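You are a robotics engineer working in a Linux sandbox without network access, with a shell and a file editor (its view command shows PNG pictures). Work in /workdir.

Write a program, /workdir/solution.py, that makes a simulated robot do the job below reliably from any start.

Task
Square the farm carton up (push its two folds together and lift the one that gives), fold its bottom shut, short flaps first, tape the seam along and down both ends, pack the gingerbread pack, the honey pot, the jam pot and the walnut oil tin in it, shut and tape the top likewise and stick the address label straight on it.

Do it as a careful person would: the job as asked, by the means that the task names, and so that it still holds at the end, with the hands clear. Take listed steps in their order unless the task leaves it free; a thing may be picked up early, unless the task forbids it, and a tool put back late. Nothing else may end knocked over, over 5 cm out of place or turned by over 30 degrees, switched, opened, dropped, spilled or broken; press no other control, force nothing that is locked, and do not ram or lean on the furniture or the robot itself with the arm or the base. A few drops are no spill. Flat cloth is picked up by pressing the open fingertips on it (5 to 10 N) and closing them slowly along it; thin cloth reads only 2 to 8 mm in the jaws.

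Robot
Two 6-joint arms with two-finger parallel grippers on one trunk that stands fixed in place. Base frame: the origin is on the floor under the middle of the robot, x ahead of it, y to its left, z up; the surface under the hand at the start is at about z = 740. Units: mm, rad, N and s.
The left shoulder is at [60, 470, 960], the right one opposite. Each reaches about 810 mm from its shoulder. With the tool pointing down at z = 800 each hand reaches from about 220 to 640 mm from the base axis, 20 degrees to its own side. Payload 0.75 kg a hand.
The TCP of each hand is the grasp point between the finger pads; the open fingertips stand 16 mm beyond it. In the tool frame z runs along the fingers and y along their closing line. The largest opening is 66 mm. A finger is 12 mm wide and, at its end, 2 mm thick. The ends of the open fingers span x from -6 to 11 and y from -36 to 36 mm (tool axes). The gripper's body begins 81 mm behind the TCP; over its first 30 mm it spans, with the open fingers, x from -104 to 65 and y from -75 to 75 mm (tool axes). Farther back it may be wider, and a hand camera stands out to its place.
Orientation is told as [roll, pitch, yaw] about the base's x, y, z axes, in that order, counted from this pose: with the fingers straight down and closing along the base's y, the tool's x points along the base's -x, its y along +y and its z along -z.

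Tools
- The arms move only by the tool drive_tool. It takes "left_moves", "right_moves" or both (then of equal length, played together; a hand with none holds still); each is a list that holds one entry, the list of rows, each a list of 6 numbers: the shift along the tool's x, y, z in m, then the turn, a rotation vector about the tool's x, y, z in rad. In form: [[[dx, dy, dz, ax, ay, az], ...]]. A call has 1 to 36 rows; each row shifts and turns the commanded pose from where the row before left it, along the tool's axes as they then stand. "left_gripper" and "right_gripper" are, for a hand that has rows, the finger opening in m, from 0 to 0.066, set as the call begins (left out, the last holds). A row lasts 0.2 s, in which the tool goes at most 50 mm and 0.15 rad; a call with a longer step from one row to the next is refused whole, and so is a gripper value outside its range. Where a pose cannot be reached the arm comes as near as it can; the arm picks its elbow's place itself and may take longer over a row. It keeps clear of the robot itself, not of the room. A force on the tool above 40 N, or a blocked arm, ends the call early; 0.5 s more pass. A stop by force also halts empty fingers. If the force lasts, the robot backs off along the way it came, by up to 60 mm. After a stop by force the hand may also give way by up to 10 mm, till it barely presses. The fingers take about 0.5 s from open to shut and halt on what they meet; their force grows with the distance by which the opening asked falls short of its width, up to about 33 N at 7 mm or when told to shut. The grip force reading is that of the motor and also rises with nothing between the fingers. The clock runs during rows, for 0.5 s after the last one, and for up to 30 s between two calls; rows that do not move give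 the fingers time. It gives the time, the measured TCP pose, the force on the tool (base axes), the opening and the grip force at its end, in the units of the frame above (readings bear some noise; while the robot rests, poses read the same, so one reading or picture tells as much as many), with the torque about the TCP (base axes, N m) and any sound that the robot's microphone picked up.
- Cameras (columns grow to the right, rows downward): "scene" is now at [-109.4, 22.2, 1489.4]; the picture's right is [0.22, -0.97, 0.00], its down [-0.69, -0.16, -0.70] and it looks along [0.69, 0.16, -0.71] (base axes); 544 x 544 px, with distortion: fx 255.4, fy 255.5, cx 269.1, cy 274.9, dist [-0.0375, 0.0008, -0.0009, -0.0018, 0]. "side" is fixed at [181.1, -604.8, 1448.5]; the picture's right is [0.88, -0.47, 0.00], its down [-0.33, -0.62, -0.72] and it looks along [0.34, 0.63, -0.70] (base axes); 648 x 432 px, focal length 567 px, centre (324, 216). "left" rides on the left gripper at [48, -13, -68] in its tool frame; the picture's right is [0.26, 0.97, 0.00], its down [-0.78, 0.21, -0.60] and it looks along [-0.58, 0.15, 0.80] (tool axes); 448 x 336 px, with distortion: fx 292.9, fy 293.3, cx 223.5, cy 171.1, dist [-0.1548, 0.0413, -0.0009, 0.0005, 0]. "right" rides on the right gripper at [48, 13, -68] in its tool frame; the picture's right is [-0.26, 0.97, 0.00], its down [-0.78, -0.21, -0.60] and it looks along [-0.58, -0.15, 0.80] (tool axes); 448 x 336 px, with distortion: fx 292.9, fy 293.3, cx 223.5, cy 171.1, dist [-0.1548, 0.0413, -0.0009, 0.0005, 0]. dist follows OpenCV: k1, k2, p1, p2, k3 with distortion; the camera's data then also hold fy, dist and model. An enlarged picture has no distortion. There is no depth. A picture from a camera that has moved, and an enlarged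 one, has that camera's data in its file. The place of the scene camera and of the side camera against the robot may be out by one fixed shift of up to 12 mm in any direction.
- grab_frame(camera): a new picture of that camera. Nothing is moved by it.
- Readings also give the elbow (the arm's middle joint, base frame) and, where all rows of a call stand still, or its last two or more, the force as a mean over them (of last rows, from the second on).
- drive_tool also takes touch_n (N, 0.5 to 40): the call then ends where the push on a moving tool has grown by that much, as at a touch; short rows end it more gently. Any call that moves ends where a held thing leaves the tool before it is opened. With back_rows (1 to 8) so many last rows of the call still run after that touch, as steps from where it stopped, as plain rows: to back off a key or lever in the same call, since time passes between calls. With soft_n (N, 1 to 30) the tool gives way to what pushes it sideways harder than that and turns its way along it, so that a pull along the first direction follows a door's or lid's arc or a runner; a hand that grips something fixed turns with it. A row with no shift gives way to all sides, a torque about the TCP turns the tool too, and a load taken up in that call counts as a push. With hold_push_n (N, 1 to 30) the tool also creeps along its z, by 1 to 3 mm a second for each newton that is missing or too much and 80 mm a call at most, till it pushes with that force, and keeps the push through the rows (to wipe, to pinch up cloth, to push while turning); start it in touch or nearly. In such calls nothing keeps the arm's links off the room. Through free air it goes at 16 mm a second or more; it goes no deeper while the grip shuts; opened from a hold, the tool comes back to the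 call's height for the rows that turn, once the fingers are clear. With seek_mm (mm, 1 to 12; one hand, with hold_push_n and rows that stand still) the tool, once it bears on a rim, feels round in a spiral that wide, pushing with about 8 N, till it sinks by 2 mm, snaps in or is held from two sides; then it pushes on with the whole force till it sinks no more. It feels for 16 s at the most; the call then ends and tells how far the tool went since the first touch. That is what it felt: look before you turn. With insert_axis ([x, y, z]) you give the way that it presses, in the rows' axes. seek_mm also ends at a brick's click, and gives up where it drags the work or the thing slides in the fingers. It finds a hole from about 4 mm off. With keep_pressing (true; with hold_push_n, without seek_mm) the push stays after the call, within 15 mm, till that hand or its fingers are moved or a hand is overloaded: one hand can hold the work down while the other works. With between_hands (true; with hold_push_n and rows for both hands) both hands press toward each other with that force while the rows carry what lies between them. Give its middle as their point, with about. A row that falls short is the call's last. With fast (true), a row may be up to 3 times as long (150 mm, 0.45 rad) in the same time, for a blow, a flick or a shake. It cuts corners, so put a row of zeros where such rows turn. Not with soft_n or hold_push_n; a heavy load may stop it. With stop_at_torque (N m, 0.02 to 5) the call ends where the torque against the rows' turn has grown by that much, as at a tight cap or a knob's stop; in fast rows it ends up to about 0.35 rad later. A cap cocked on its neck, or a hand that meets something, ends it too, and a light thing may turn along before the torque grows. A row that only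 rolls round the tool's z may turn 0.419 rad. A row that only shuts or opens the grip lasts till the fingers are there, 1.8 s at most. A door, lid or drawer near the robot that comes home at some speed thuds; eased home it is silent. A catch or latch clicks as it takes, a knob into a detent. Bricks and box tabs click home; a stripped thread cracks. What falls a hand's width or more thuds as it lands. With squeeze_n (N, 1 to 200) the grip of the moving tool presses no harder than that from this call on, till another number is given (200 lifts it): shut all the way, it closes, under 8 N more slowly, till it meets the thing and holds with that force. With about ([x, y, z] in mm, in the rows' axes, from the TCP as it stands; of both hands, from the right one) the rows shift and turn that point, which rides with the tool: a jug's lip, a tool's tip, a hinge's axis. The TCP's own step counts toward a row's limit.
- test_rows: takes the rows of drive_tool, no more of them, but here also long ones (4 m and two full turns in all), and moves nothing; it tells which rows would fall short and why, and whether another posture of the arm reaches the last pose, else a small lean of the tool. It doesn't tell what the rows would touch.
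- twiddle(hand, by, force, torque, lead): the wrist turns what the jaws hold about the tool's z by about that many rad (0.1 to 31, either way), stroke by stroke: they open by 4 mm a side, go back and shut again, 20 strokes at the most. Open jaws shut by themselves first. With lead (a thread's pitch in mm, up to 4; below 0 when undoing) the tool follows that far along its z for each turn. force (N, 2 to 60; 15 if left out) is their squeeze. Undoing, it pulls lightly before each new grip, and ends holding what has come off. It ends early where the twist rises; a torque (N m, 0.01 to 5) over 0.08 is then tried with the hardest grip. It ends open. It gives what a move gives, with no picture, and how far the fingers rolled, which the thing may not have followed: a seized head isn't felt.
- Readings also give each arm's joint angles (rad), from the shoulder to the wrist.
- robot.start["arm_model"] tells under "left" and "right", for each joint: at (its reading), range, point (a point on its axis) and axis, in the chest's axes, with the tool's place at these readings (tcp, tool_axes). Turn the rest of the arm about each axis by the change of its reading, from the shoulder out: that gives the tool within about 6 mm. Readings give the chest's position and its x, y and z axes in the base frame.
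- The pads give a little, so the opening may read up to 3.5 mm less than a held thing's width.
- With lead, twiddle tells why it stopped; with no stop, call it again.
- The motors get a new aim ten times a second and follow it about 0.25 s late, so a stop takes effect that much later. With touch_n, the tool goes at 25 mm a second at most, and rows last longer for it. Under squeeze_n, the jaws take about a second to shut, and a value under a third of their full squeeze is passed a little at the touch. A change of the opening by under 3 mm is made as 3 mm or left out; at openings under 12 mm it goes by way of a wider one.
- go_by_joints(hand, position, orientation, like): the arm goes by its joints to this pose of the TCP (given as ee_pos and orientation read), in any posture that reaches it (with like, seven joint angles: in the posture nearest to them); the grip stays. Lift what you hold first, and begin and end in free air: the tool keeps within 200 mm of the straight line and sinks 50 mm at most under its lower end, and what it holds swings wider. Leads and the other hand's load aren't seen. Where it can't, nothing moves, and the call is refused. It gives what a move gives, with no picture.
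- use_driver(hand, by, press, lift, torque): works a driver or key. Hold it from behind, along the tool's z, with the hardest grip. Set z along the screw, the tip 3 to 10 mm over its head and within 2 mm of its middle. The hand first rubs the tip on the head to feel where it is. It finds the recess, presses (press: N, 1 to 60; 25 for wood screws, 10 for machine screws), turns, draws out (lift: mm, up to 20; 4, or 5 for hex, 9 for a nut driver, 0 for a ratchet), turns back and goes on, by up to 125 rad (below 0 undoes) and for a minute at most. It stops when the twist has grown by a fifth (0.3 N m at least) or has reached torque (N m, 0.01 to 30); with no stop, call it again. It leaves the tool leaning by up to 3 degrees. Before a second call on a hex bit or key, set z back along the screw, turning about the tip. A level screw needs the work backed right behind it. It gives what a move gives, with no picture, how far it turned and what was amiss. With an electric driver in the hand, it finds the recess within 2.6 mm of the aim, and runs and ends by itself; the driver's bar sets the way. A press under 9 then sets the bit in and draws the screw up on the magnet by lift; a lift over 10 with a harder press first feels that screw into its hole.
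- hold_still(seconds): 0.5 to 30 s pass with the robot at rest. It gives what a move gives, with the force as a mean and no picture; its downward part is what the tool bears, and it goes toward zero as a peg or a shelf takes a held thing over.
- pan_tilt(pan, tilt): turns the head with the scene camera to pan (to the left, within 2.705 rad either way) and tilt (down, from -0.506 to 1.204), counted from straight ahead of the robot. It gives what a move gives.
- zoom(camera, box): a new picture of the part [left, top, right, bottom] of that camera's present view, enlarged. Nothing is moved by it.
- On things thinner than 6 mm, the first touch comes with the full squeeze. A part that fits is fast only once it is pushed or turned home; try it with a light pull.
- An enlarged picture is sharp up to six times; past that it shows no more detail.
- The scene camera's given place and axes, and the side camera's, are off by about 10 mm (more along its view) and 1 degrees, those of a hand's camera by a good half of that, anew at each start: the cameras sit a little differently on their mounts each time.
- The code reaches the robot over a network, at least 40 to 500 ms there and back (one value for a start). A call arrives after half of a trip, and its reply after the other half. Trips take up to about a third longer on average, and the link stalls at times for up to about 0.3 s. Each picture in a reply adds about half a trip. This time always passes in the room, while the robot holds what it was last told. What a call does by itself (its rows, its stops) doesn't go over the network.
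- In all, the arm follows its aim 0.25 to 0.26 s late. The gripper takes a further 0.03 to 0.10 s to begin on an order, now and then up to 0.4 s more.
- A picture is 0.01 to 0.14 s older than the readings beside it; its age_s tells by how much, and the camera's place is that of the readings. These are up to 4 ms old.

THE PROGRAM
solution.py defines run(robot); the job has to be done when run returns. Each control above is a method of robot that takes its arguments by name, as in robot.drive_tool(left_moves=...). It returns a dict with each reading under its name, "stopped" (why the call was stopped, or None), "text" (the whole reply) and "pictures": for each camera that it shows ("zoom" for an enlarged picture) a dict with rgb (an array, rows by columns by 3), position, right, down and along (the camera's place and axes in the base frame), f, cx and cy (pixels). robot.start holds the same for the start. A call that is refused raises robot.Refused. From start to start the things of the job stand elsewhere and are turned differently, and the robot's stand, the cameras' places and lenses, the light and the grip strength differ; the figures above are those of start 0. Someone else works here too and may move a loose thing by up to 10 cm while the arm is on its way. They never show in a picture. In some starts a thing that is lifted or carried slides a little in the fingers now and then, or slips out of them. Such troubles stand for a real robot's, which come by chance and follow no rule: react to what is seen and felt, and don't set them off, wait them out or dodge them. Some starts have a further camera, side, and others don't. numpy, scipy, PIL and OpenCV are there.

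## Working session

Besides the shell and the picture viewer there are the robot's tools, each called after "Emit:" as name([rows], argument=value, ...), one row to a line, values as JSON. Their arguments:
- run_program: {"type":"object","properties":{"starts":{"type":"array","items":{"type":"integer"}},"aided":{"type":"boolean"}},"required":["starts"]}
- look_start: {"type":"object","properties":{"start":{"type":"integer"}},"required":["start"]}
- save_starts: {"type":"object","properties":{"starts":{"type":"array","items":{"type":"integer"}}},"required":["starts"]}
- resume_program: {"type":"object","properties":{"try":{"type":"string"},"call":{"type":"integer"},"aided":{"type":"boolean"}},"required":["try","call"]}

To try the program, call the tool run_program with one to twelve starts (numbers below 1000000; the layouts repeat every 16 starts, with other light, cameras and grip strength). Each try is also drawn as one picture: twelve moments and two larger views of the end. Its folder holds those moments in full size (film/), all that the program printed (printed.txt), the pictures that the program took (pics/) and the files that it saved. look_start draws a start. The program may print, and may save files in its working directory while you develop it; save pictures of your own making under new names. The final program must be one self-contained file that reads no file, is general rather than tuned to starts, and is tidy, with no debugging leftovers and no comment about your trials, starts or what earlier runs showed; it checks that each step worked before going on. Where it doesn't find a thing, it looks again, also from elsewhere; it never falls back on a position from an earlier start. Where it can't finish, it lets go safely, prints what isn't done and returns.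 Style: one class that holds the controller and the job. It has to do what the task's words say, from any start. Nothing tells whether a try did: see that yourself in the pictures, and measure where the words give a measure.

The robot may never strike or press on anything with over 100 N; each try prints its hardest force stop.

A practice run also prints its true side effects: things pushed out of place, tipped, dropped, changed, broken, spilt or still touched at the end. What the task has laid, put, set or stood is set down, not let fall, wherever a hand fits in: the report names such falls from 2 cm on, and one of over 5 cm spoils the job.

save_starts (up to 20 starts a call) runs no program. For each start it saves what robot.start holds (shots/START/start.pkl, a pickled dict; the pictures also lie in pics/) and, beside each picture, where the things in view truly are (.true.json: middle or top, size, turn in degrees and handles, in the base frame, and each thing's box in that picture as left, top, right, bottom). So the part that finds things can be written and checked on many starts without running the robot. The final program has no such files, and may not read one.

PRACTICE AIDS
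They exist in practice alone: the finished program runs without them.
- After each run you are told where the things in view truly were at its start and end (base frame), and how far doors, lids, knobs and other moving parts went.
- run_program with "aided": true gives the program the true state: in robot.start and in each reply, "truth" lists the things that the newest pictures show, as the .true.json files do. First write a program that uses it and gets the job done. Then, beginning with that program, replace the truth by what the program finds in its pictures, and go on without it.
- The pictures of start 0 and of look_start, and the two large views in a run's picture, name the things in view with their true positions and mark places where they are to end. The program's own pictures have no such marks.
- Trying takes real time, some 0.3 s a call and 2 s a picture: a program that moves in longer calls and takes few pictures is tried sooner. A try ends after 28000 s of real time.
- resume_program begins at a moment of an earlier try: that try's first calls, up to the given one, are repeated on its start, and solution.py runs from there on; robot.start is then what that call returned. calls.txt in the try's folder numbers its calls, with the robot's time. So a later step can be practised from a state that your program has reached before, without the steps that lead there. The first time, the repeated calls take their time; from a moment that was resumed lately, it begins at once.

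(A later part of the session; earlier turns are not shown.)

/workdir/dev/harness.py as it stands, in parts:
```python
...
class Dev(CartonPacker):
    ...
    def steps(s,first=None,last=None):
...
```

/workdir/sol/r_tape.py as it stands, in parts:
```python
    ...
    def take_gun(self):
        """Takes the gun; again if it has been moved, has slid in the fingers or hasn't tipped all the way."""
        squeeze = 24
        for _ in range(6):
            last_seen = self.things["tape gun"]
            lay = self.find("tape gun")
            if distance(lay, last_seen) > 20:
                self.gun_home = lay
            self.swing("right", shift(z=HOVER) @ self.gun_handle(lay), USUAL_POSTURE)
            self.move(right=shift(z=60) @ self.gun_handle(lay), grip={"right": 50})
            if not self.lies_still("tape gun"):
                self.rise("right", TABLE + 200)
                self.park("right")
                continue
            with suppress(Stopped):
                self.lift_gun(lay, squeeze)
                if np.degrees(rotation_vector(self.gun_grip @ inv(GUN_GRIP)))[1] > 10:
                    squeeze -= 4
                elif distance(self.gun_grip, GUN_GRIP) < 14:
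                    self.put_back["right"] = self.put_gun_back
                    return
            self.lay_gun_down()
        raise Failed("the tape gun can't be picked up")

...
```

```bash
cd /workdir; cat sol/o_clear.py
```

```text
    def views(self):
        """Pictures of the table: the whole, its halves, and at last what the hands' cameras see of it."""
        yield self.look((430, -50, TABLE), 720)
        for y in (250, -300):
            yield self.look((430, y, TABLE), 430)

    def look_closely(self, name, pose):
        parts = apply(pose, LOOKS[name][1]).reshape(-1, 3)
        picture = self.look((parts.min(0) + parts.max(0)) / 2, 70 + 0.7 * np.ptp(parts, axis=0).max())
        return find_thing(picture, name, pose)

    def find(self, name, overview=None):
        """Where a thing is now. It is looked for where it last was, then all over the table."""
        pose, match = self.look_closely(name, self.things[name]) if name in self.things else (None, 0)
        for picture in itertools.chain([overview] * (overview is not None), self.views()) if match < 0.75 else ():
            pose, match = find_thing(picture, name)
            if match > 0.5:
                pose, match = self.look_closely(name, pose)
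            if match >= 0.75:
                break
        if match < 0.75:
            raise Failed(f"the {name} can't be found")
        self.things[name] = pose
        return pose

    def lies_still(self, name):
        """Whether a thing is still where it was seen, now that a hand has come close to it."""
        pose, match = self.look_closely(name, self.things[name])
        return match > 0.6 and distance(pose, self.things[name]) < (7 if name in GOODS else 12)

    def survey(self):
        overview = next(self.views())
        for name in LOOKS:
            self.find(name, overview)
        self.gun_home = self.things["tape gun"]

    def note_backdrop(self):
        """Notes what else has the carton's or the tape gun's colours: the poster's drawings, the floor."""
        picture = self.look((450, -40, 800), 480)
        flat = paint(picture, apply(self.things["flat carton"], shape(block(-146, 146, -200, 200, 0, 14))))
        alike = np.uint8(coloured(picture, "card", "shaded card", "tape", "red")) * (flat == 0)
        alike = cv2.dilate(cv2.morphologyEx(alike, cv2.MORPH_CLOSE, np.ones((3, 21))), np.ones((5, 5)))
        self.backdrop = dict(picture, alike=alike.astype(np.float32), rgb=None, tint=None)

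    def obstacles(self, *but):
        return {name: pose for name, pose in self.things.items() if name in BULK and name not in but}

    def can_follow(self, hand, poses, near=USUAL_POSTURE):
        """Whether the hand can go through these poses, with something to spare in each joint."""
        joints = None
        for a, b in zip(poses, poses[1:] or poses):
            for share in np.linspace(0, 1, 2 + int(np.linalg.norm(rotation_vector(inv(a) @ b)) / 0.3)):
                after = self.solve(hand, blend(a, b, share), near if joints is None else joints, 0.15)
                if after is None or after[2] < 0.5 or joints is not None and np.abs(after - joints).max() > 0.9:
                    return False
                joints = after
        return True

    # ---------------------------------------------------------------- making room

    def holds(self, name, pitches, any_side=False):
        """Ways to hold a thing from above, as tool poses in the thing's frame."""
        size = GOODS[name][1]
        step = 15 if size[0] == size[1] else 90 if any_side and size[0] < 55 else 180
        return [turn("z", yaw) @ shift(z=size[2] - 2) @ turn("y", pitch) @ DOWN @ shift(-2)
                for pitch in pitches for yaw in range(0, 360, step)]

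    def grasp_room(self, name, grasp):
        """The room round the open hand at a grasp, or less than none if it can't get there."""
        if not self.can_follow(GOODS[name][0], [shift(z=HOVER) @ grasp, grasp]):
            return -np.inf
        return gap(apply(grasp, hand_points(66)), self.obstacles(name))

    def pick(self, name, choose):
        """Lifts a thing by the hold that `choose` gives for its pose, and gives that hold."""
        hand, size, squeeze = GOODS[name][:3]
        for _ in range(5):
            pose = self.find(name)
            hold = choose(pose)
            grasp = pose @ hold
            with suppress(Stopped):
                self.swing(hand, shift(z=HOVER) @ grasp, USUAL_POSTURE)
                self.move(**{hand: shift(z=55) @ grasp}, grip={hand: 66})
                if self.lies_still(name):
                    self.move(**{hand: grasp}, step=12)
                    self.move(**{hand: grasp}, grip={hand: 0}, wait=6, squeeze_n=squeeze)
                    if abs(self.width(hand) + 2 - size[int(abs(hold[1, 1]) > 0.7)]) < 7:
                        self.move(**{hand: [shift(z=45) @ grasp, shift(z=HOVER) @ grasp]}, step=22)
                        self.put_back[hand] = lambda: self.bring_back(hand, grasp)
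                        return hold
            self.grip(**{hand: 66})
            self.rise(hand, grasp[2, 3] + HOVER)
            self.park(hand)
        raise Failed(f"the {name} can't be picked up")

    def set_down(self, hand, grasp):
        self.move(**{hand: shift(z=14) @ grasp}, step=16)
        self.move(**{hand: shift(z=-3) @ grasp}, step=5, wait=1)
        if self.pose(hand)[2, 3] > grasp[2, 3] + 12:
            raise Stopped("something is in the way")
        self.put_back.pop(hand, None)
        self.move(**{hand: grasp}, grip={hand: min(66, self.width(hand) + 12)}, wait=3, squeeze_n=200)

    def bring_back(self, hand, grasp):
        if self.holds_something(hand):
            self.rise(hand, CARRY)
            self.move(**{hand: at_height(grasp, CARRY)})
            self.set_down(hand, grasp)

    def move_aside(self, name, keep_clear):
        """Sets a thing down where it is out of the way and within easy reach."""
        hand, size = GOODS[name][:2]
        picture, others = next(self.views()), self.obstacles(name)
        bare = coloured(picture, "grey") | (paint(picture, apply(self.things[name], shape(block(*BULK[name][0])))) > 0)
        body, chosen = lattice(*BULK[name][0]), []

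        def is_free(spot):
            return (gap(keep_clear, {name: spot}) > 15 and gap(apply(spot, body), others) > 30
                    and bare[paint(picture, apply(spot, shape(drum(0, 0, size[0] / 2 + 10, 0, 0)))) > 0].mean() > 0.8
                    and self.packing_holds(name, spot, BOX_SPOT, 15))

        def choose(pose):
            spots = [place(x, SIDE[hand] * y, TABLE, yaw) for x in range(300, 560, 25) for y in range(180, 640, 25)
                     for yaw in (range(0, 360, 45) if size[0] != size[1] else [yaw_of(pose)])]
            spots.sort(key=lambda spot: distance(spot, pose) + distance(spot, place(340, SIDE[hand] * 330))
                       + abs(wrap(yaw_of(spot) - yaw_of(pose))) / 3)
            holds = [(self.grasp_room(name, pose @ hold), hold) for hold in self.holds(name, (0, -15, 15, -30, 30, -45, 45), True)]
            holds = [hold for room, hold in holds if room >= min(15, max(room for room, _ in holds)) and room > -5]
            for spot in filter(is_free, spots) if holds else ():
                for hold in holds:
                    if (self.grasp_room(name, spot @ hold) > 10 and self.can_follow(
                            hand, [shift(z=HOVER) @ pose @ hold, shift(z=HOVER) @ spot @ hold])):
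                        chosen.append(spot)
                        return hold
            raise Failed(f"the {name} can't be moved aside")

        hold = self.pick(name, choose)
        grasp = chosen[-1] @ hold
        try:
            self.move(**{hand: shift(z=HOVER) @ grasp})
            self.set_down(hand, grasp)
            self.things[name] = chosen[-1]
            self.move(**{hand: [grasp @ shift(z=-26), shift(z=HOVER) @ grasp]}, step=22)
        except Stopped:
            self.back_off()
        self.park(hand)
        self.find(name)

    def work_points(self, flat, along):
        """The room needed to square the carton up at `flat`, with the hands at `along` on its folds."""
        hands = [self.fold_pose(flat @ shift(along), side, y, 0, lean) for side, y, lean in ((1, 198, 43), (-1, -202, 32))]
        return np.concatenate([swept([flat, shift(z=68) @ flat], FLAT_POINTS), swept(hands, hand_points())])

    def plan_work(self, flat):
        """Where to square the carton up, clear of what has to stay put, and where to push on its folds."""
        fixed = self.obstacles(*GOODS)

        def cost(plan):
            goal, along = plan
            (x, y), points = goal[:2, 3], self.work_points(*plan)
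            return (20 * max(0, 12 - gap(points, fixed)) + 2 * max(0, 400 - x) + max(0, x - 400) + abs(along + 10)
                    + 0.5 * abs(y + 100) + 0.2 * distance(goal, flat) + 3 * abs(yaw_of(goal))
                    + sum(20 for name in GOODS if gap(points, {name: self.things[name]}) < 10))

        return min(((place(x, y, TABLE, yaw), along) for x in range(352, 425, 8) for y in range(-192, -9, 14)
                    for yaw in (-5, 0, 5) for along in (-40, -10, 20)), key=cost)

    def plan_drag(self, flat, goal):
        """Poses from `flat` to `goal`, on the least bent way that keeps clear of what has to stay put."""
        fixed = self.obstacles(*GOODS)
        count = 1 + int(abs(wrap(yaw_of(goal) - yaw_of(flat))) / 8 + distance(goal, flat) / 60)

        def way(bend):
            return [shift(*np.multiply(bend, np.sin(np.pi * share) ** 0.5)) @ blend(flat, goal, share)
                    for share in np.linspace(0, 1, count + 1)[1:-1]] + [goal]

        return way(min(((x, y) for x in range(-120, 1, 20) for y in range(-100, 101, 25)), key=lambda bend:
                       np.hypot(*bend) + 20 * max(0, 12 - gap(swept(way(bend), FLAT_POINTS), fixed))))

    def drag(self, way):
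        """Presses on the flat carton with both hands' fingertips and slides it along."""
        def tips(hand, spot, z=11.0):
            return [shift(*apply(pose, (*spot, z))) @ turn("x", -SIDE[hand] * 20) @ TIP for pose in way]

        def works(hand, spot):
            return (self.can_follow(hand, [shift(z=HOVER) @ tips(hand, spot)[0]] + tips(hand, spot))
                    and gap(swept(tips(hand, spot), hand_points()), self.obstacles()) > 12)

        spots = [(x, y) for x in range(-100, 101, 25) for y in (-150, -110, -70, -30, 0, 60, 105, 150)]
        chosen = {hand: next((spot for spot in sorted(spots, key=lambda spot: -min(
            side * pose[1, 3] for pose in tips(hand, spot))) if works(hand, spot)), None) for hand, side in SIDE.items()}
        if None in chosen.values():
            raise Failed("the flat carton is out of reach")
        left, right = (tips(hand, chosen[hand]) for hand in SIDE)
        if min(a[1, 3] - b[1, 3] for a, b in zip(left, right)) < 120:
            raise Failed("the flat carton is out of reach")
        self.swing("left", shift(z=HOVER) @ left[0], USUAL_POSTURE)
        self.swing("right", shift(z=HOVER) @ right[0], USUAL_POSTURE)
        self.move(shift(z=25) @ left[0], shift(z=25) @ right[0], grip={"left": 0, "right": 0})
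        if self.lies_still("flat carton"):
            self.touch_down(11, left=left[0], right=right[0])
            self.move(*([at_height(pose, self.aim[hand][2, 3]) for pose in path] for hand, path in zip(SIDE, (left, right))),
                      step=12, wait=1)
            self.things["flat carton"] = way[-1]
        self.move(*(shift(z=HOVER) @ self.aim[hand] for hand in SIDE), step=20)
        self.park(*SIDE)

    def make_room(self):
        """Brings the flat carton to where both hands can work on it, and the goods out of the way."""
        goal, along = self.plan_work(self.things["flat carton"])
        room = min(10, gap(self.work_points(goal, along), self.obstacles(*GOODS)))
        for round_ in range(12):
            flat = self.find("flat carton")
            there = (distance(flat, goal) < 20 and abs(wrap(yaw_of(flat) - yaw_of(goal))) < 4
                     and flat[0, 3] > goal[0, 3] - 6 - round_
                     and gap(self.work_points(flat, along), self.obstacles(*GOODS)) > room - 4 - round_)
            way = [flat] if there else [flat] + self.plan_drag(flat, goal)
            keep_clear = np.concatenate([swept(way[1:] or way, FLAT_POINTS), self.work_points(way[-1], along), self.later_points()])
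            crowded = [name for name in GOODS if gap(keep_clear, {name: self.things[name]}) < 10
                       or not self.packing_holds(name, self.things[name], BOX_SPOT)]
            for name in sorted(crowded, key=lambda name: gap(keep_clear, {name: self.things[name]})):
                self.move_aside(name, np.concatenate([keep_clear, apply(flat, FLAT_POINTS)]))
            if there and not crowded:
                return flat, along
            if not crowded:
                self.drag([pose for pose in way if abs(wrap(yaw_of(pose) - yaw_of(flat))) < 48])
        raise Failed("the flat carton can't be brought within reach")

    def later_points(self):
        """The room needed for the standing carton and at the tape gun's handle."""
        grasp = self.gun_handle(self.things["tape gun"])
        return np.concatenate([apply(shift(z=TABLE), lattice(200, 520, -200, 150, 30, 30)), apply(grasp, hand_points(66))])
```

```bash
cd /workdir; cat sol/p_square.py sol/s_pack.py
```

```text
    # ---------------------------------------------------------------- squaring up

    def fold_pose(self, front, side, y, z, lean):
        """Shut fingers with their tips at (y, z) across the lying carton, leaning outward."""
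        return front @ shift(0, y, z) @ turn("x", -side * lean) @ TIP

    def pry_open(self, front, height):
        """Pushes the two folds together and lifts the right one; False if the carton stays flat.

        The push has a lever of a few millimetres only, and only if the right fingertips bear on the
        crease itself, `height` over the table.
        """
        def left(y, z):
            return self.fold_pose(front, 1, y, z, 43)

        def right(y, z, lean=32):
            return self.fold_pose(front, -1, y, z, lean)

        def tip(hand):
            return apply(inv(front) @ self.pose(hand), (0, 0, 16))

        self.swing("left", left(122, 130), USUAL_POSTURE)
        self.swing("right", right(-288, 130), USUAL_POSTURE)
        self.move(left(115, 22), right(-282, 22), grip={"left": 0, "right": 0}, step=25)
        if not self.lies_still("flat carton"):
            raise Stopped("the flat carton has been moved")
        self.touch_down(7, left=left(115, 0), right=right(-282, 0))
        z = level = tip("right")[2] + height
        for y in range(-282, -265, 4):
            self.move(right=right(y, z), step=4)
            z += 0.8 * np.clip(level - tip("right")[2], -2, 2)
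        self.move(right=right(-261, z), step=3, wait=1)
        for y in range(-258, -213, 4):
            self.move(right=right(y, z + 20), step=4, wait=1)
            if max(self.force(hand) for hand in SIDE) > 29 or tip("right")[1] > -250:
                break
        span = np.linalg.norm(tip("left") - tip("right"))
        if span > 372:
            self.move(right=[right(y + 2, z + 38), right(-240, 60), right(-234, 84)], step=5, wait=1)
            if np.linalg.norm(tip("left") - tip("right")) < span - 8 and self.force("right") > 4:
                return True
        self.move(right=[right(-256, 25), right(-262, 6, 5), right(-284, 6, 5)], step=5)
        self.move(left(132, 60), right(-288, 60, 5), step=15)
        self.park(*SIDE)
        return False

    def overfold(self, front):
        """Raises the right fold till the carton is square, then folds it past square and back."""
        def right(angle, inward):
            radius = 2 * WIDE - inward
            return self.fold_pose(front, -1, -LONG - radius * cos(angle), 3 + radius * sin(angle), 25)

        def left(angle):
            return self.fold_pose(front, 1, 221 * cos(angle) - LONG, 6 + 221 * sin(angle), min(60, 43 + 0.5 * angle))

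        self.move(right=[right(*at) for at in ((45, 6), (55, 4), (65, 2), (75, 0), (84, 0))], step=8)
        self.move(left=[left(angle) for angle in range(4, 48, 6)], step=7, wait=1)
        self.move(left=[left(angle) for angle in range(40, 9, -6)], step=7)
        self.move(left=shift(y=2, z=-38) @ self.aim["left"], right=shift(y=22) @ self.aim["right"], step=5)
        self.move(right=[shift(y=-4, z=8) @ self.aim["right"], shift(y=-30, z=60) @ self.aim["right"]], step=5)
        self.move(left=[shift(y=10, z=12) @ self.aim["left"], shift(y=20, z=70) @ self.aim["left"],
                        shift(y=70, z=200) @ self.aim["left"]], step=20)

    def stand_up(self, before, middle, half, corner, spot, height, pitch=52.0):
        """Pinches the two upright flaps of the lying carton, `half` from `middle`, and stands it at `spot`.

        The hands come in by way of `before`. The far lower edge lies `corner` behind and below the pinch.
        The wrists can't turn the whole way; the table rights the carton in the fingers as it is set down.
        """
        def pinch(pose, side, back=0.0):
            return pose @ shift(y=side * half) @ turn("y", -pitch) @ DOWN @ shift(z=-back)

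        for hand, side in SIDE.items():
            self.swing(hand, shift(0, side * 60, 110) @ pinch(before, side, 70), (0.9, -0.5, 2.3, 0, 0.6, 0.9))
        self.both(lambda s: [shift(z=z) @ pinch(before, s, 70) for z in (90, 0)], grip={"left": 66, "right": 66}, step=25)
        self.both(lambda s: pinch(middle, s), step=14)
        self.grip(left=0, right=0)
        most, edge, way = pitch + 22, place(LANDING, spot[1, 3], TABLE - 7), []
        landed = edge @ turn("y", most) @ shift(-corner[0], 0, corner[1]) @ turn("y", -most)
        for angle in np.linspace(0, most, 8):
            height_over = corner[0] * sin(angle) + corner[1] * cos(angle) + 20 - angle / 7
            way.append(at_height(blend(middle, landed, (angle / most) ** 3), TABLE + height_over) @ turn("y", angle))
        self.both(lambda s: [pinch(pose, s) for pose in way], step=14)
        way = [edge @ turn("y", angle) @ shift(-corner[0], 0, corner[1]) @ turn("y", held - angle)
               for angle, held in np.linspace((most, most), (92, pitch - 8), 5)]
        self.both(lambda s: pinch(way[0], s), step=7)
        self.both(lambda s: [pinch(pose, s) for pose in way], step=7, grip={"left": 0, "right": 0}, squeeze_n=5)
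        self.grip(left=0, right=0, squeeze_n=200)
        way = [shift(z=18) @ way[-1]] + [spot @ shift(z=corner[0] + z) @ turn("y", pitch - 8) for z in (12, 4, -3)]
        self.both(lambda s: [pinch(pose, s) for pose in way], step=12)
        self.grip(left=50, right=50)
        self.both(lambda s: spot @ shift(5, s * half, height + 44) @ DOWN, step=15)

    def stand_bottom_up(self):
        """Stands the squared tube on its top flaps."""
        front, angle = self.carton.pose, self.carton.corner
        up = 103 / sin(angle)
        middle = front @ shift(-119, -up * cos(angle), 106)
        self.stand_up(middle @ shift(y=-(125 - up) * cos(angle)), middle, LONG, (255, up + 2),
                      FOLD_SPOT @ turn("z", 90) @ shift(up - WIDE), 2 * FLAP + WALL, 44)

    def square_up(self):
        self.note_backdrop()
        for height in (7.8, 8.6, 7) * 4:
            try:
                flat, along = self.make_room()
                self.note_backdrop()
                if not self.pry_open(flat @ shift(along, 81), height):
                    continue
                self.overfold(flat @ shift(along, 81))
            except Stopped:
                self.back_off()
            self.park(*SIDE)
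            self.carton = Carton("on its side", self.things["flat carton"] @ shift(y=81), 72, OPEN, 0)
            with suppress(Failed):
                self.see_carton(self.carton._replace(corner=4))
                if self.carton.corner > 50:
                    return
        raise Failed("the flat carton doesn't give")

    # ---------------------------------------------------------------- the bottom

    def short_flap_tip(self, rim, side, x, pitch, y, z, lean):
        """Shut fingers at a short flap; `rim` lies in the middle of the opening, the seam along its y."""
        return rim @ shift(x, side * y, z) @ turn("y", pitch) @ turn("x", -side * lean) @ TIP

    def come_to_rim(self):
        """Brings both hands over the standing tube, and gives the middle of its opening."""
        for hand, side in SIDE.items():
            self.swing(hand, place(300, side * 200, 1100) @ DOWN, USUAL_POSTURE)
        return self.carton.pose @ turn("z", 90) @ shift(z=188)

    def crease_short_flap(self, hand):
        """Folds one short flap in while the other hand holds the near long flap.

        The open tube shears at a light push, so the push acts close to the held wall. The long
        flap is held leaning outward, or the short one would catch on its edge.
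        """
        side, holder, rim = SIDE[hand], OTHER[hand], self.come_to_rim()

        def hold(z):
            return rim @ shift(-WIDE - 2, -side * 62) @ turn("y", -9) @ shift(z=z) @ turn("z", -side * 90) @ DOWN

        def tips(*path):
            return [self.short_flap_tip(rim, side, -61 + max(0, -at[1]), 17, *at) for at in path]

        self.move(**{holder: hold(135), hand: tips((150, 125, 40))}, grip={holder: 50, hand: 0})
        self.move(**{holder: hold(58), hand: tips((140, 68, 40))}, step=15)
        self.grip(**{holder: 0})
        self.move(**{hand: tips((114, 68, 40), (90, 66, 38), (70, 55, 35), (56, 40, 32), (47, 23, 28), (44, 2, 26),
                                (46, -14, 24), (50, -26, 22))}, step=9, wait=1)
        self.move(**{hand: tips((46, 10, 26), (60, 58, 30), (130, 125, 30))}, step=14)
        self.grip(**{holder: 50})
        self.move(**{holder: hold(135)}, step=20)

    def lock_short_flaps(self):
        """Folds both short flaps past level, and the far long flap over them.

        A long flap jams on short flaps that have sprung back, so the right hand keeps both down
        with its open fingers meanwhile. Afterwards the long flap keeps them down by itself.
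        """
        rim, far = self.come_to_rim(), self.carton.flaps[0]

        def left(y, z):
            return self.short_flap_tip(rim, 1, 10, -8, y, z, 40)

        def right(y, z, lean, opening=44, x=10):
            """The outer fingertip is at (y, z)."""
            return self.short_flap_tip(rim, -1, x, -8, y, z, lean) @ shift(y=opening / 2 + 2)

        def corner(angle, back=0.0):
            return (rim @ shift(WIDE + 1, 0, 3) @ turn("y", -angle) @ shift(0, LONG - 6, 60)
                    @ turn("x", -72) @ turn("z", 90) @ DOWN @ shift(z=-back))

        self.move(left(130, 125), right(120, 125, 30), grip={"left": 0, "right": 44})
        self.move([left(90, 62), left(70, 28), left(64, 0), left(66, -17)],
                  [right(85, 62, 24), right(62, 30, 18), right(54, 0, 12), right(52, -32, 0)], step=9)
        self.move(right=right(30, -32, 0, x=-4), step=8)
        self.move(right=right(35, -32, 0, 66, -4), grip={"right": 66}, wait=2)
        self.move(left=[left(75, 10), left(170, 110)], step=15)
        self.move(left=corner(far, 70), grip={"left": 56})
        self.move(left=corner(far), step=14)
        self.grip(left=0)
        self.move(left=[corner(angle) for angle in np.linspace(far, 48, 12)], step=9)
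        self.move(right=right(2, -28, 0, 0, -10), grip={"right": 0}, wait=1)
        self.move(right=[right(2, 20, 8, 0, -12), right(15, 95, 25, 0, -8), right(160, 130, 25, 0)], step=14)
        self.move(left=[corner(angle) for angle in range(54, 83, 7)], step=9, wait=2)
        self.move(left=[corner(angle) for angle in range(73, 44, -7)], step=12)
        self.grip(left=30)
        self.move(left=corner(45, 70), step=14)

    def turn_by_flap(self):
        """Carries the standing carton by its near long flap, so that the seam runs away from the robot."""
        def hold(pose, z):
            return pose @ shift(20, -WIDE - 2, z) @ turn("y", 16) @ DOWN

        for _ in range(3):
            way = [blend(self.carton.pose, TAPE_SPOT, k / 10) for k in range(11)]
            with suppress(Stopped):
                self.swing("right", hold(way[0], 320), USUAL_POSTURE)
                self.move(right=hold(way[0], 243), grip={"right": 50}, step=15)
                self.grip(right=0)
                self.move(right=[hold(pose, 258) for pose in way] + [hold(TAPE_SPOT, 243)], step=14)
                return self.see_carton(pose=TAPE_SPOT)
            self.back_off()
            self.see_carton(*(self.carton._replace(pose=pose) for pose in way[3::3]))
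        raise Failed("the carton can't be turned")

    def flap_pose(self, top, side, x, angle, radius, gap=0.0, lean=38.0, pitch=0.0):
        """Shut fingers outside a long flap that is folded in by `angle`. Flatter, they would dig into the card."""
        y = WIDE - radius * sin(angle) + gap * cos(angle)
        return (top @ shift(x, side * y, radius * cos(angle) + gap * sin(angle)) @ turn("y", pitch)
                @ turn("x", -side * lean) @ TIP)

    def shut_long_flaps(self, top):
        """Shuts the left flap while the right hand still has the right one, then that one too."""
        def tips(side, *path):
            return [self.flap_pose(top, side, -60 - 20 * side, *at, pitch=5 - 15 * side) for at in path]

        self.move(left=[at_height(tips(1, (30, 110, 60))[0], 1090), *tips(1, (30, 110, 60))], grip={"left": 0})
        self.move(left=tips(1, (35, 58, 20)), step=20)
        self.move(left=tips(1, (50, 56, 4), (70, 54, 2), (90, 52, 0), (90, 52, -14)), step=9)
        self.grip(right=50)
        self.move(right=shift(z=75) @ self.aim["right"], step=20)
        self.move(right=tips(-1, (0, 115, 45)), grip={"right": 0})
        self.move(right=tips(-1, (0, 58, 30)), step=20)
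        self.move(right=tips(-1, (0, 58, 8), (20, 58, 8), (40, 58, 6), (55, 55, 4), (70, 50, 2), (90, 44, -7)), step=9)
        self.hold_seam(top)

    def shut_long_flaps_again(self, top):
        """Shuts both long flaps at once, from where they have sprung back to."""
        def tips(side, *path):
            return [self.flap_pose(top, side, -60 - 20 * side, *at, pitch=12 - 8 * side) for at in path]

        for hand, side in SIDE.items():
            self.swing(hand, tips(side, (0, 130, 60))[0], USUAL_POSTURE)
        self.both(lambda s: tips(s, (0, 58, 25)), grip={"left": 0, "right": 0}, step=20)
        self.both(lambda s: tips(s, (20, 58, 8), (40, 58, 6), (55, 55, 4), (70, 50, 2), (90, 48 + 4 * s, -9)), step=9)
        self.hold_seam(top)

    def seam_pose(self, top, z, opening=56, lean=0.0, pitch=28.0):
        """The left hand's outer fingertip on the left flap; upright and open, the other one is on the right flap."""
        return (top @ shift(-80, 28, z) @ turn("y", -pitch) @ turn("x", -lean) @ TIP @ shift(y=-opening / 2))

    def hold_seam(self, top):
        """The left hand rights itself and opens, so that it keeps both long flaps down; the right hand leaves."""
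        self.move(left=self.seam_pose(top, -4, 0, 22, 20), step=9)
        for opening in (19, 38, 56):
            self.move(left=self.seam_pose(top, -4, opening, 22, 20), grip={"left": opening})
        self.move(left=[self.seam_pose(top, -4), self.seam_pose(top, -8)], step=9)
        self.move(right=[shift(z=30) @ self.aim["right"], shift(y=-100, z=100) @ self.aim["right"]])

    def fold_bottom(self):
        """Stands the tube bottom up, with its short flaps folded in and kept down by one long flap."""
        self.change_carton(self.stand_bottom_up, posture="bottom up", pose=FOLD_SPOT, corner=88)
        self.change_carton(lambda: self.crease_short_flap("right"), flaps=(0, 0, 60, 0))
        self.change_carton(lambda: self.crease_short_flap("left"), flaps=(0, 0, 57, 57))
        self.change_carton(self.lock_short_flaps, flaps=(39, 0, 85, 85), corner=89)
        self.turn_by_flap()

    # ---------------------------------------------------------------- turning over and packing

    def tip_over(self):
        """Takes the carton between the fingertips of both hands and lays it on its far end.

        It hangs a little short of the quarter turn, so that the flaps land first and it is laid down over them.
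        """
        def tips(middle, side, roll, gap=0.0):
            return middle @ turn("y", roll - 20) @ shift(y=side * (WIDE + 4 + gap)) @ turn("x", -side * 52) @ TIP

        first, last = self.carton.pose @ shift(-28, 0, 135), TURN_SPOT @ shift(0, 0, 144)
        for hand, side in SIDE.items():
            self.swing(hand, shift(z=130) @ tips(first, side, 15, 70), (0.7, 0.3, 2.1, 1.45, 0.6, -0.5))
        self.both(lambda s: tips(first, s, 0, 25), grip={"left": 0, "right": 0}, step=22)
        self.both(lambda s: tips(first, s, 0), step=6)
        way = [(shift(-back, 0, lift) @ blend(first, last, min(1, roll / 60)), roll) for back, lift, roll in
               ((0, 0, 0), (0, 0, 0), (0, 30, 3), (10, 65, 20), (25, 78, 40), (45, 75, 60), (55, 55, 75),
                (45, 32, 75), (22, 17, 75), (0, 0, 75))]
        self.both(lambda s: [tips(middle, s, roll) for middle, roll in way], step=14, wait=1,
                  between_hands=True, hold_push_n=10)
        self.both(lambda s: tips(last, s, 75, 35), step=8)
        self.both(lambda s: shift(z=110) @ tips(last, s, 30, 80))

    def turn_upright(self):
        """Takes the carton, lying on its end, by the long top flaps and stands it on its taped bottom."""
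        middle = self.carton.pose @ shift(-113, 0, 114)
        self.stand_up(middle, middle, WIDE + 2, (169, 116), BOX_SPOT, WALL + FLAP)

    def splay_long_flaps(self):
        """Bends both long flaps outward till they lie level. They spring back half way and leave room for a hand."""
        def inner_tip(side, angle, radius, gap=0.0):
            y, z = WIDE + radius * sin(angle) - gap * cos(angle), WALL + 3 + radius * cos(angle) + gap * sin(angle)
            return self.carton.pose @ shift(0, side * (y + 34), z) @ TIP

        for hand, side in SIDE.items():
            self.swing(hand, inner_tip(side, 0, 125, 14), USUAL_POSTURE)
        self.both(lambda s: inner_tip(s, 0, 58, 14), grip={"left": 66, "right": 66}, step=18)
        self.both(lambda s: [inner_tip(s, angle, 58) for angle in range(0, 101, 10)], step=9, wait=1)
        self.both(lambda s: [inner_tip(s, *at) for at in ((70, 60), (45, 62, 8), (20, 130))], step=16)

    def way_in(self, name, box):
        """The hand's poses beside the carton, over it, and where it sets the thing down inside."""
        hand, _, _, pitch, spot = GOODS[name]
        grasp = box @ shift(z=FLOOR) @ spot @ self.holds(name, [pitch])[0]
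        side, (x, y, z) = SIDE[hand], grasp[:3, 3]
        return [shift(x, y + side * out, CARRY) @ turn("x", -side * 14) @ shift(-x, -y, -z) @ grasp
                for out in (230, 15)] + [grasp]

    def packing_holds(self, name, pose, box, room=5):
        """The holds by which a thing can be brought from `pose` into the carton, the best first."""
        way = self.way_in(name, box)
        holds = [(self.grasp_room(name, pose @ hold), hold) for hold in self.holds(name, [GOODS[name][3]])]
        holds.sort(key=lambda pair: 10 * np.linalg.norm(rotation_vector(inv(pose @ pair[1]) @ way[0])) - min(20, pair[0]))
        return [hold for free, hold in holds
                if free > room and self.can_follow(GOODS[name][0], [pose @ hold, at_height(pose @ hold, CARRY)] + way)]

    def pack(self, name):
        """Brings a thing in over the long flap on its side, sets it down and leaves the same way."""
        def choose(pose):
            holds = self.packing_holds(name, pose, box) or self.packing_holds(name, pose, box, -5)
            if not holds:
                raise Stopped(f"the {name} is awkward to reach")
            return holds[0]

        hand = GOODS[name][0]
        for _ in range(4):
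            box = self.carton.pose
            beside, above, grasp = self.way_in(name, box)
            try:
                self.pick(name, choose)
                self.move(**{hand: [at_height(self.aim[hand], CARRY), beside, above]})
                self.move(**{hand: shift(z=105) @ grasp}, step=16)
                self.set_down(hand, grasp)
                del self.things[name]
                clear = grasp @ shift(z=-26)
                self.move(**{hand: [clear, shift(z=70) @ clear, above, beside]}, step=20)
            except Stopped:
                self.back_off()
            self.park(*SIDE)
            self.see_carton(flaps=SPLAYED)
            if name not in self.things:
                return
            if not self.packing_holds(name, self.find(name), box):
                self.move_aside(name, apply(box, lattice(-130, 130, -160, 160, 30, 30)))
        raise Failed(f"the {name} can't be packed")

    # ---------------------------------------------------------------- the top

    def shut_top(self, top):
        """Folds the short flaps in, traps both with the right hand's open fingers, and shuts the long ones."""
        rim = top @ turn("z", 90) @ shift(z=-4)

        def left(y, z):
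            return self.short_flap_tip(rim, 1, 25, 0, y, z, 40) @ turn("z", 180)

        def right(y, z, opening=44):
            """The far fingertip is at (y, z)."""
            return rim @ shift(-40, opening / 2 + 2 - y, z) @ turn("y", -max(0, z) / 6) @ turn("z", 180) @ TIP

        def long_flap(side, *path):
            return [self.flap_pose(top, side, -55 - 20 * side, *at, pitch=12 - 8 * side) for at in path]

        self.swing("left", left(150, 125))
        self.swing("right", right(134, 125))
        self.move(left(140, 68), right(134, 68), grip={"left": 0, "right": 44}, step=12)
        self.move([left(*at) for at in ((114, 68), (90, 66), (70, 52), (62, 30), (62, 2), (66, -15))],
                  [right(*at) for at in ((114, 68), (90, 64), (70, 52), (58, 30), (54, 0), (50, -27))], step=9)
        self.move(right=right(30, -29), step=8)
        self.move(right=right(35, -29, 66), grip={"right": 66}, wait=2)
        self.move(left=[left(75, 10), left(140, 110)], step=15)
        self.move(left=long_flap(1, (-45, 150, 10)))
        self.move(left=long_flap(1, (-70, 90, 0), (-72, 62, 0)), step=14)
        self.move(left=long_flap(1, *((angle, 58, 4) for angle in (-50, -30, -10, 10, 30, 45))), step=9)
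        self.move(right=right(2, -24, 0), grip={"right": 0}, wait=1)
        self.move(right=shift(y=-15, z=130) @ self.aim["right"], step=16)
        self.move(left=long_flap(1, (55, 56, 4), (70, 54, 2), (90, 52, 0), (90, 52, -14)), step=9)
        self.swing("right", long_flap(-1, (-45, 150, 10))[0])
        self.move(right=long_flap(-1, (-70, 90, 0), (-72, 62, 0)), step=14)
        self.move(right=long_flap(-1, *((angle, 58, 6) for angle in (-50, -30, -10, 10, 30)),
                                  (55, 55, 4), (70, 50, 2), (90, 44, -7)), step=9)
        self.hold_seam(top)
```

```bash
cd /workdir; cat sol/d_room.py | head -60; sed -i 's/elif distance(self.gun_grip, GUN_GRIP) < 14:/elif distance(self.gun_grip, GUN_GRIP) < 23:/' sol/r_tape.py
dev/b 6 <<'E'
@safely
def run(robot):
    d=Dev(robot); d.verbose=0; d.steps()
E
```

```text
# The room that things take up, as blocks about their poses on the table.
BULK = {name: [(-size[0] / 2, size[0] / 2, -size[1] / 2, size[1] / 2, -20, size[2])] for name, (_, size, *_) in GOODS.items()}
BULK.update({
    "tape gun": [(-153, -20, -30, 0, -20, 48), (-21, 91, -45, 66, -20, 58), (60, 155, -63, -20, -20, 58)],
    "label": [(-26, 92, -60, 60, -20, 75), (-50, 50, -32, 32, 70, 76)],
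    "poster": [(max(0, z) / 2 - 4, 185, -210, 210, z - 20, z + 20) for z in range(0, 270, 20)],
    "carton": [(-LONG - 3, LONG + 3, -WIDE - 3, WIDE + 3, -20, WALL + 4)],
    "platform": [(-300, 180, -620, 620, 75, 93)],
})


def lattice(x0, x1, y0, y1, z0, z1, spacing=22):
    axes = [np.linspace(a, b, int(np.ceil((b - a) / spacing)) + 1) for a, b in ((x0, x1), (y0, y1), (z0, z1))]
    return np.stack(np.meshgrid(*axes), -1).reshape(-1, 3)


def hand_points(opening=0.0):
    """Points all over a hand, in the tool frame: the fingers, their rail, and the cameras on either side."""
    fingers = [(x * (6 + 0.3 * back), side * (opening / 2 + 1 + y * 0.4 * back), 16 - back)
               for back in range(0, 80, 15) for x in (-1, 0, 1) for y in (0, 1) for side in (1, -1)]
    return np.concatenate([fingers, lattice(-20, 20, -77, 77, -103, -73), lattice(38, 66, -25, 25, -92, -62),
                           lattice(-115, -60, -22, 22, -142, -95)])


def gap(points, things):
    """How far the nearest of the points is from the things (name: pose); below 0 if it is inside."""
    nearest = np.inf
    for name, pose in things.items():
        blocks = np.array(BULK[name], float)
        local = apply(inv(pose), points).reshape(-1, 1, 3)
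        beyond = np.maximum(blocks[:, ::2] - local, local - blocks[:, 1::2])
        nearest = min(nearest, (np.linalg.norm(beyond.clip(0), axis=2) + beyond.max(2).clip(None, 0)).min())
    return nearest


def swept(poses, points):
    return np.concatenate([apply(pose, points) for pose in poses])


def distance(a, b):
    return np.linalg.norm(a[:3, 3] - b[:3, 3])


FLAT_POINTS = lattice(-136, 136, -190, 190, 5, 5)

# More than enough to cover a hand (tool frame) and a forearm (frame of its roll joint) in a picture.
HAND_COVER = shape(block(-25, 25, -45, 45, -75, 16), block(-28, 28, -82, 82, -108, -68),
                   block(-120, 70, -30, 30, -150, -60), block(-42, 42, -42, 42, -240, -100))
FOREARM_COVER = shape(block(-42, 42, -42, 42, -330, 30))
dry ok
```

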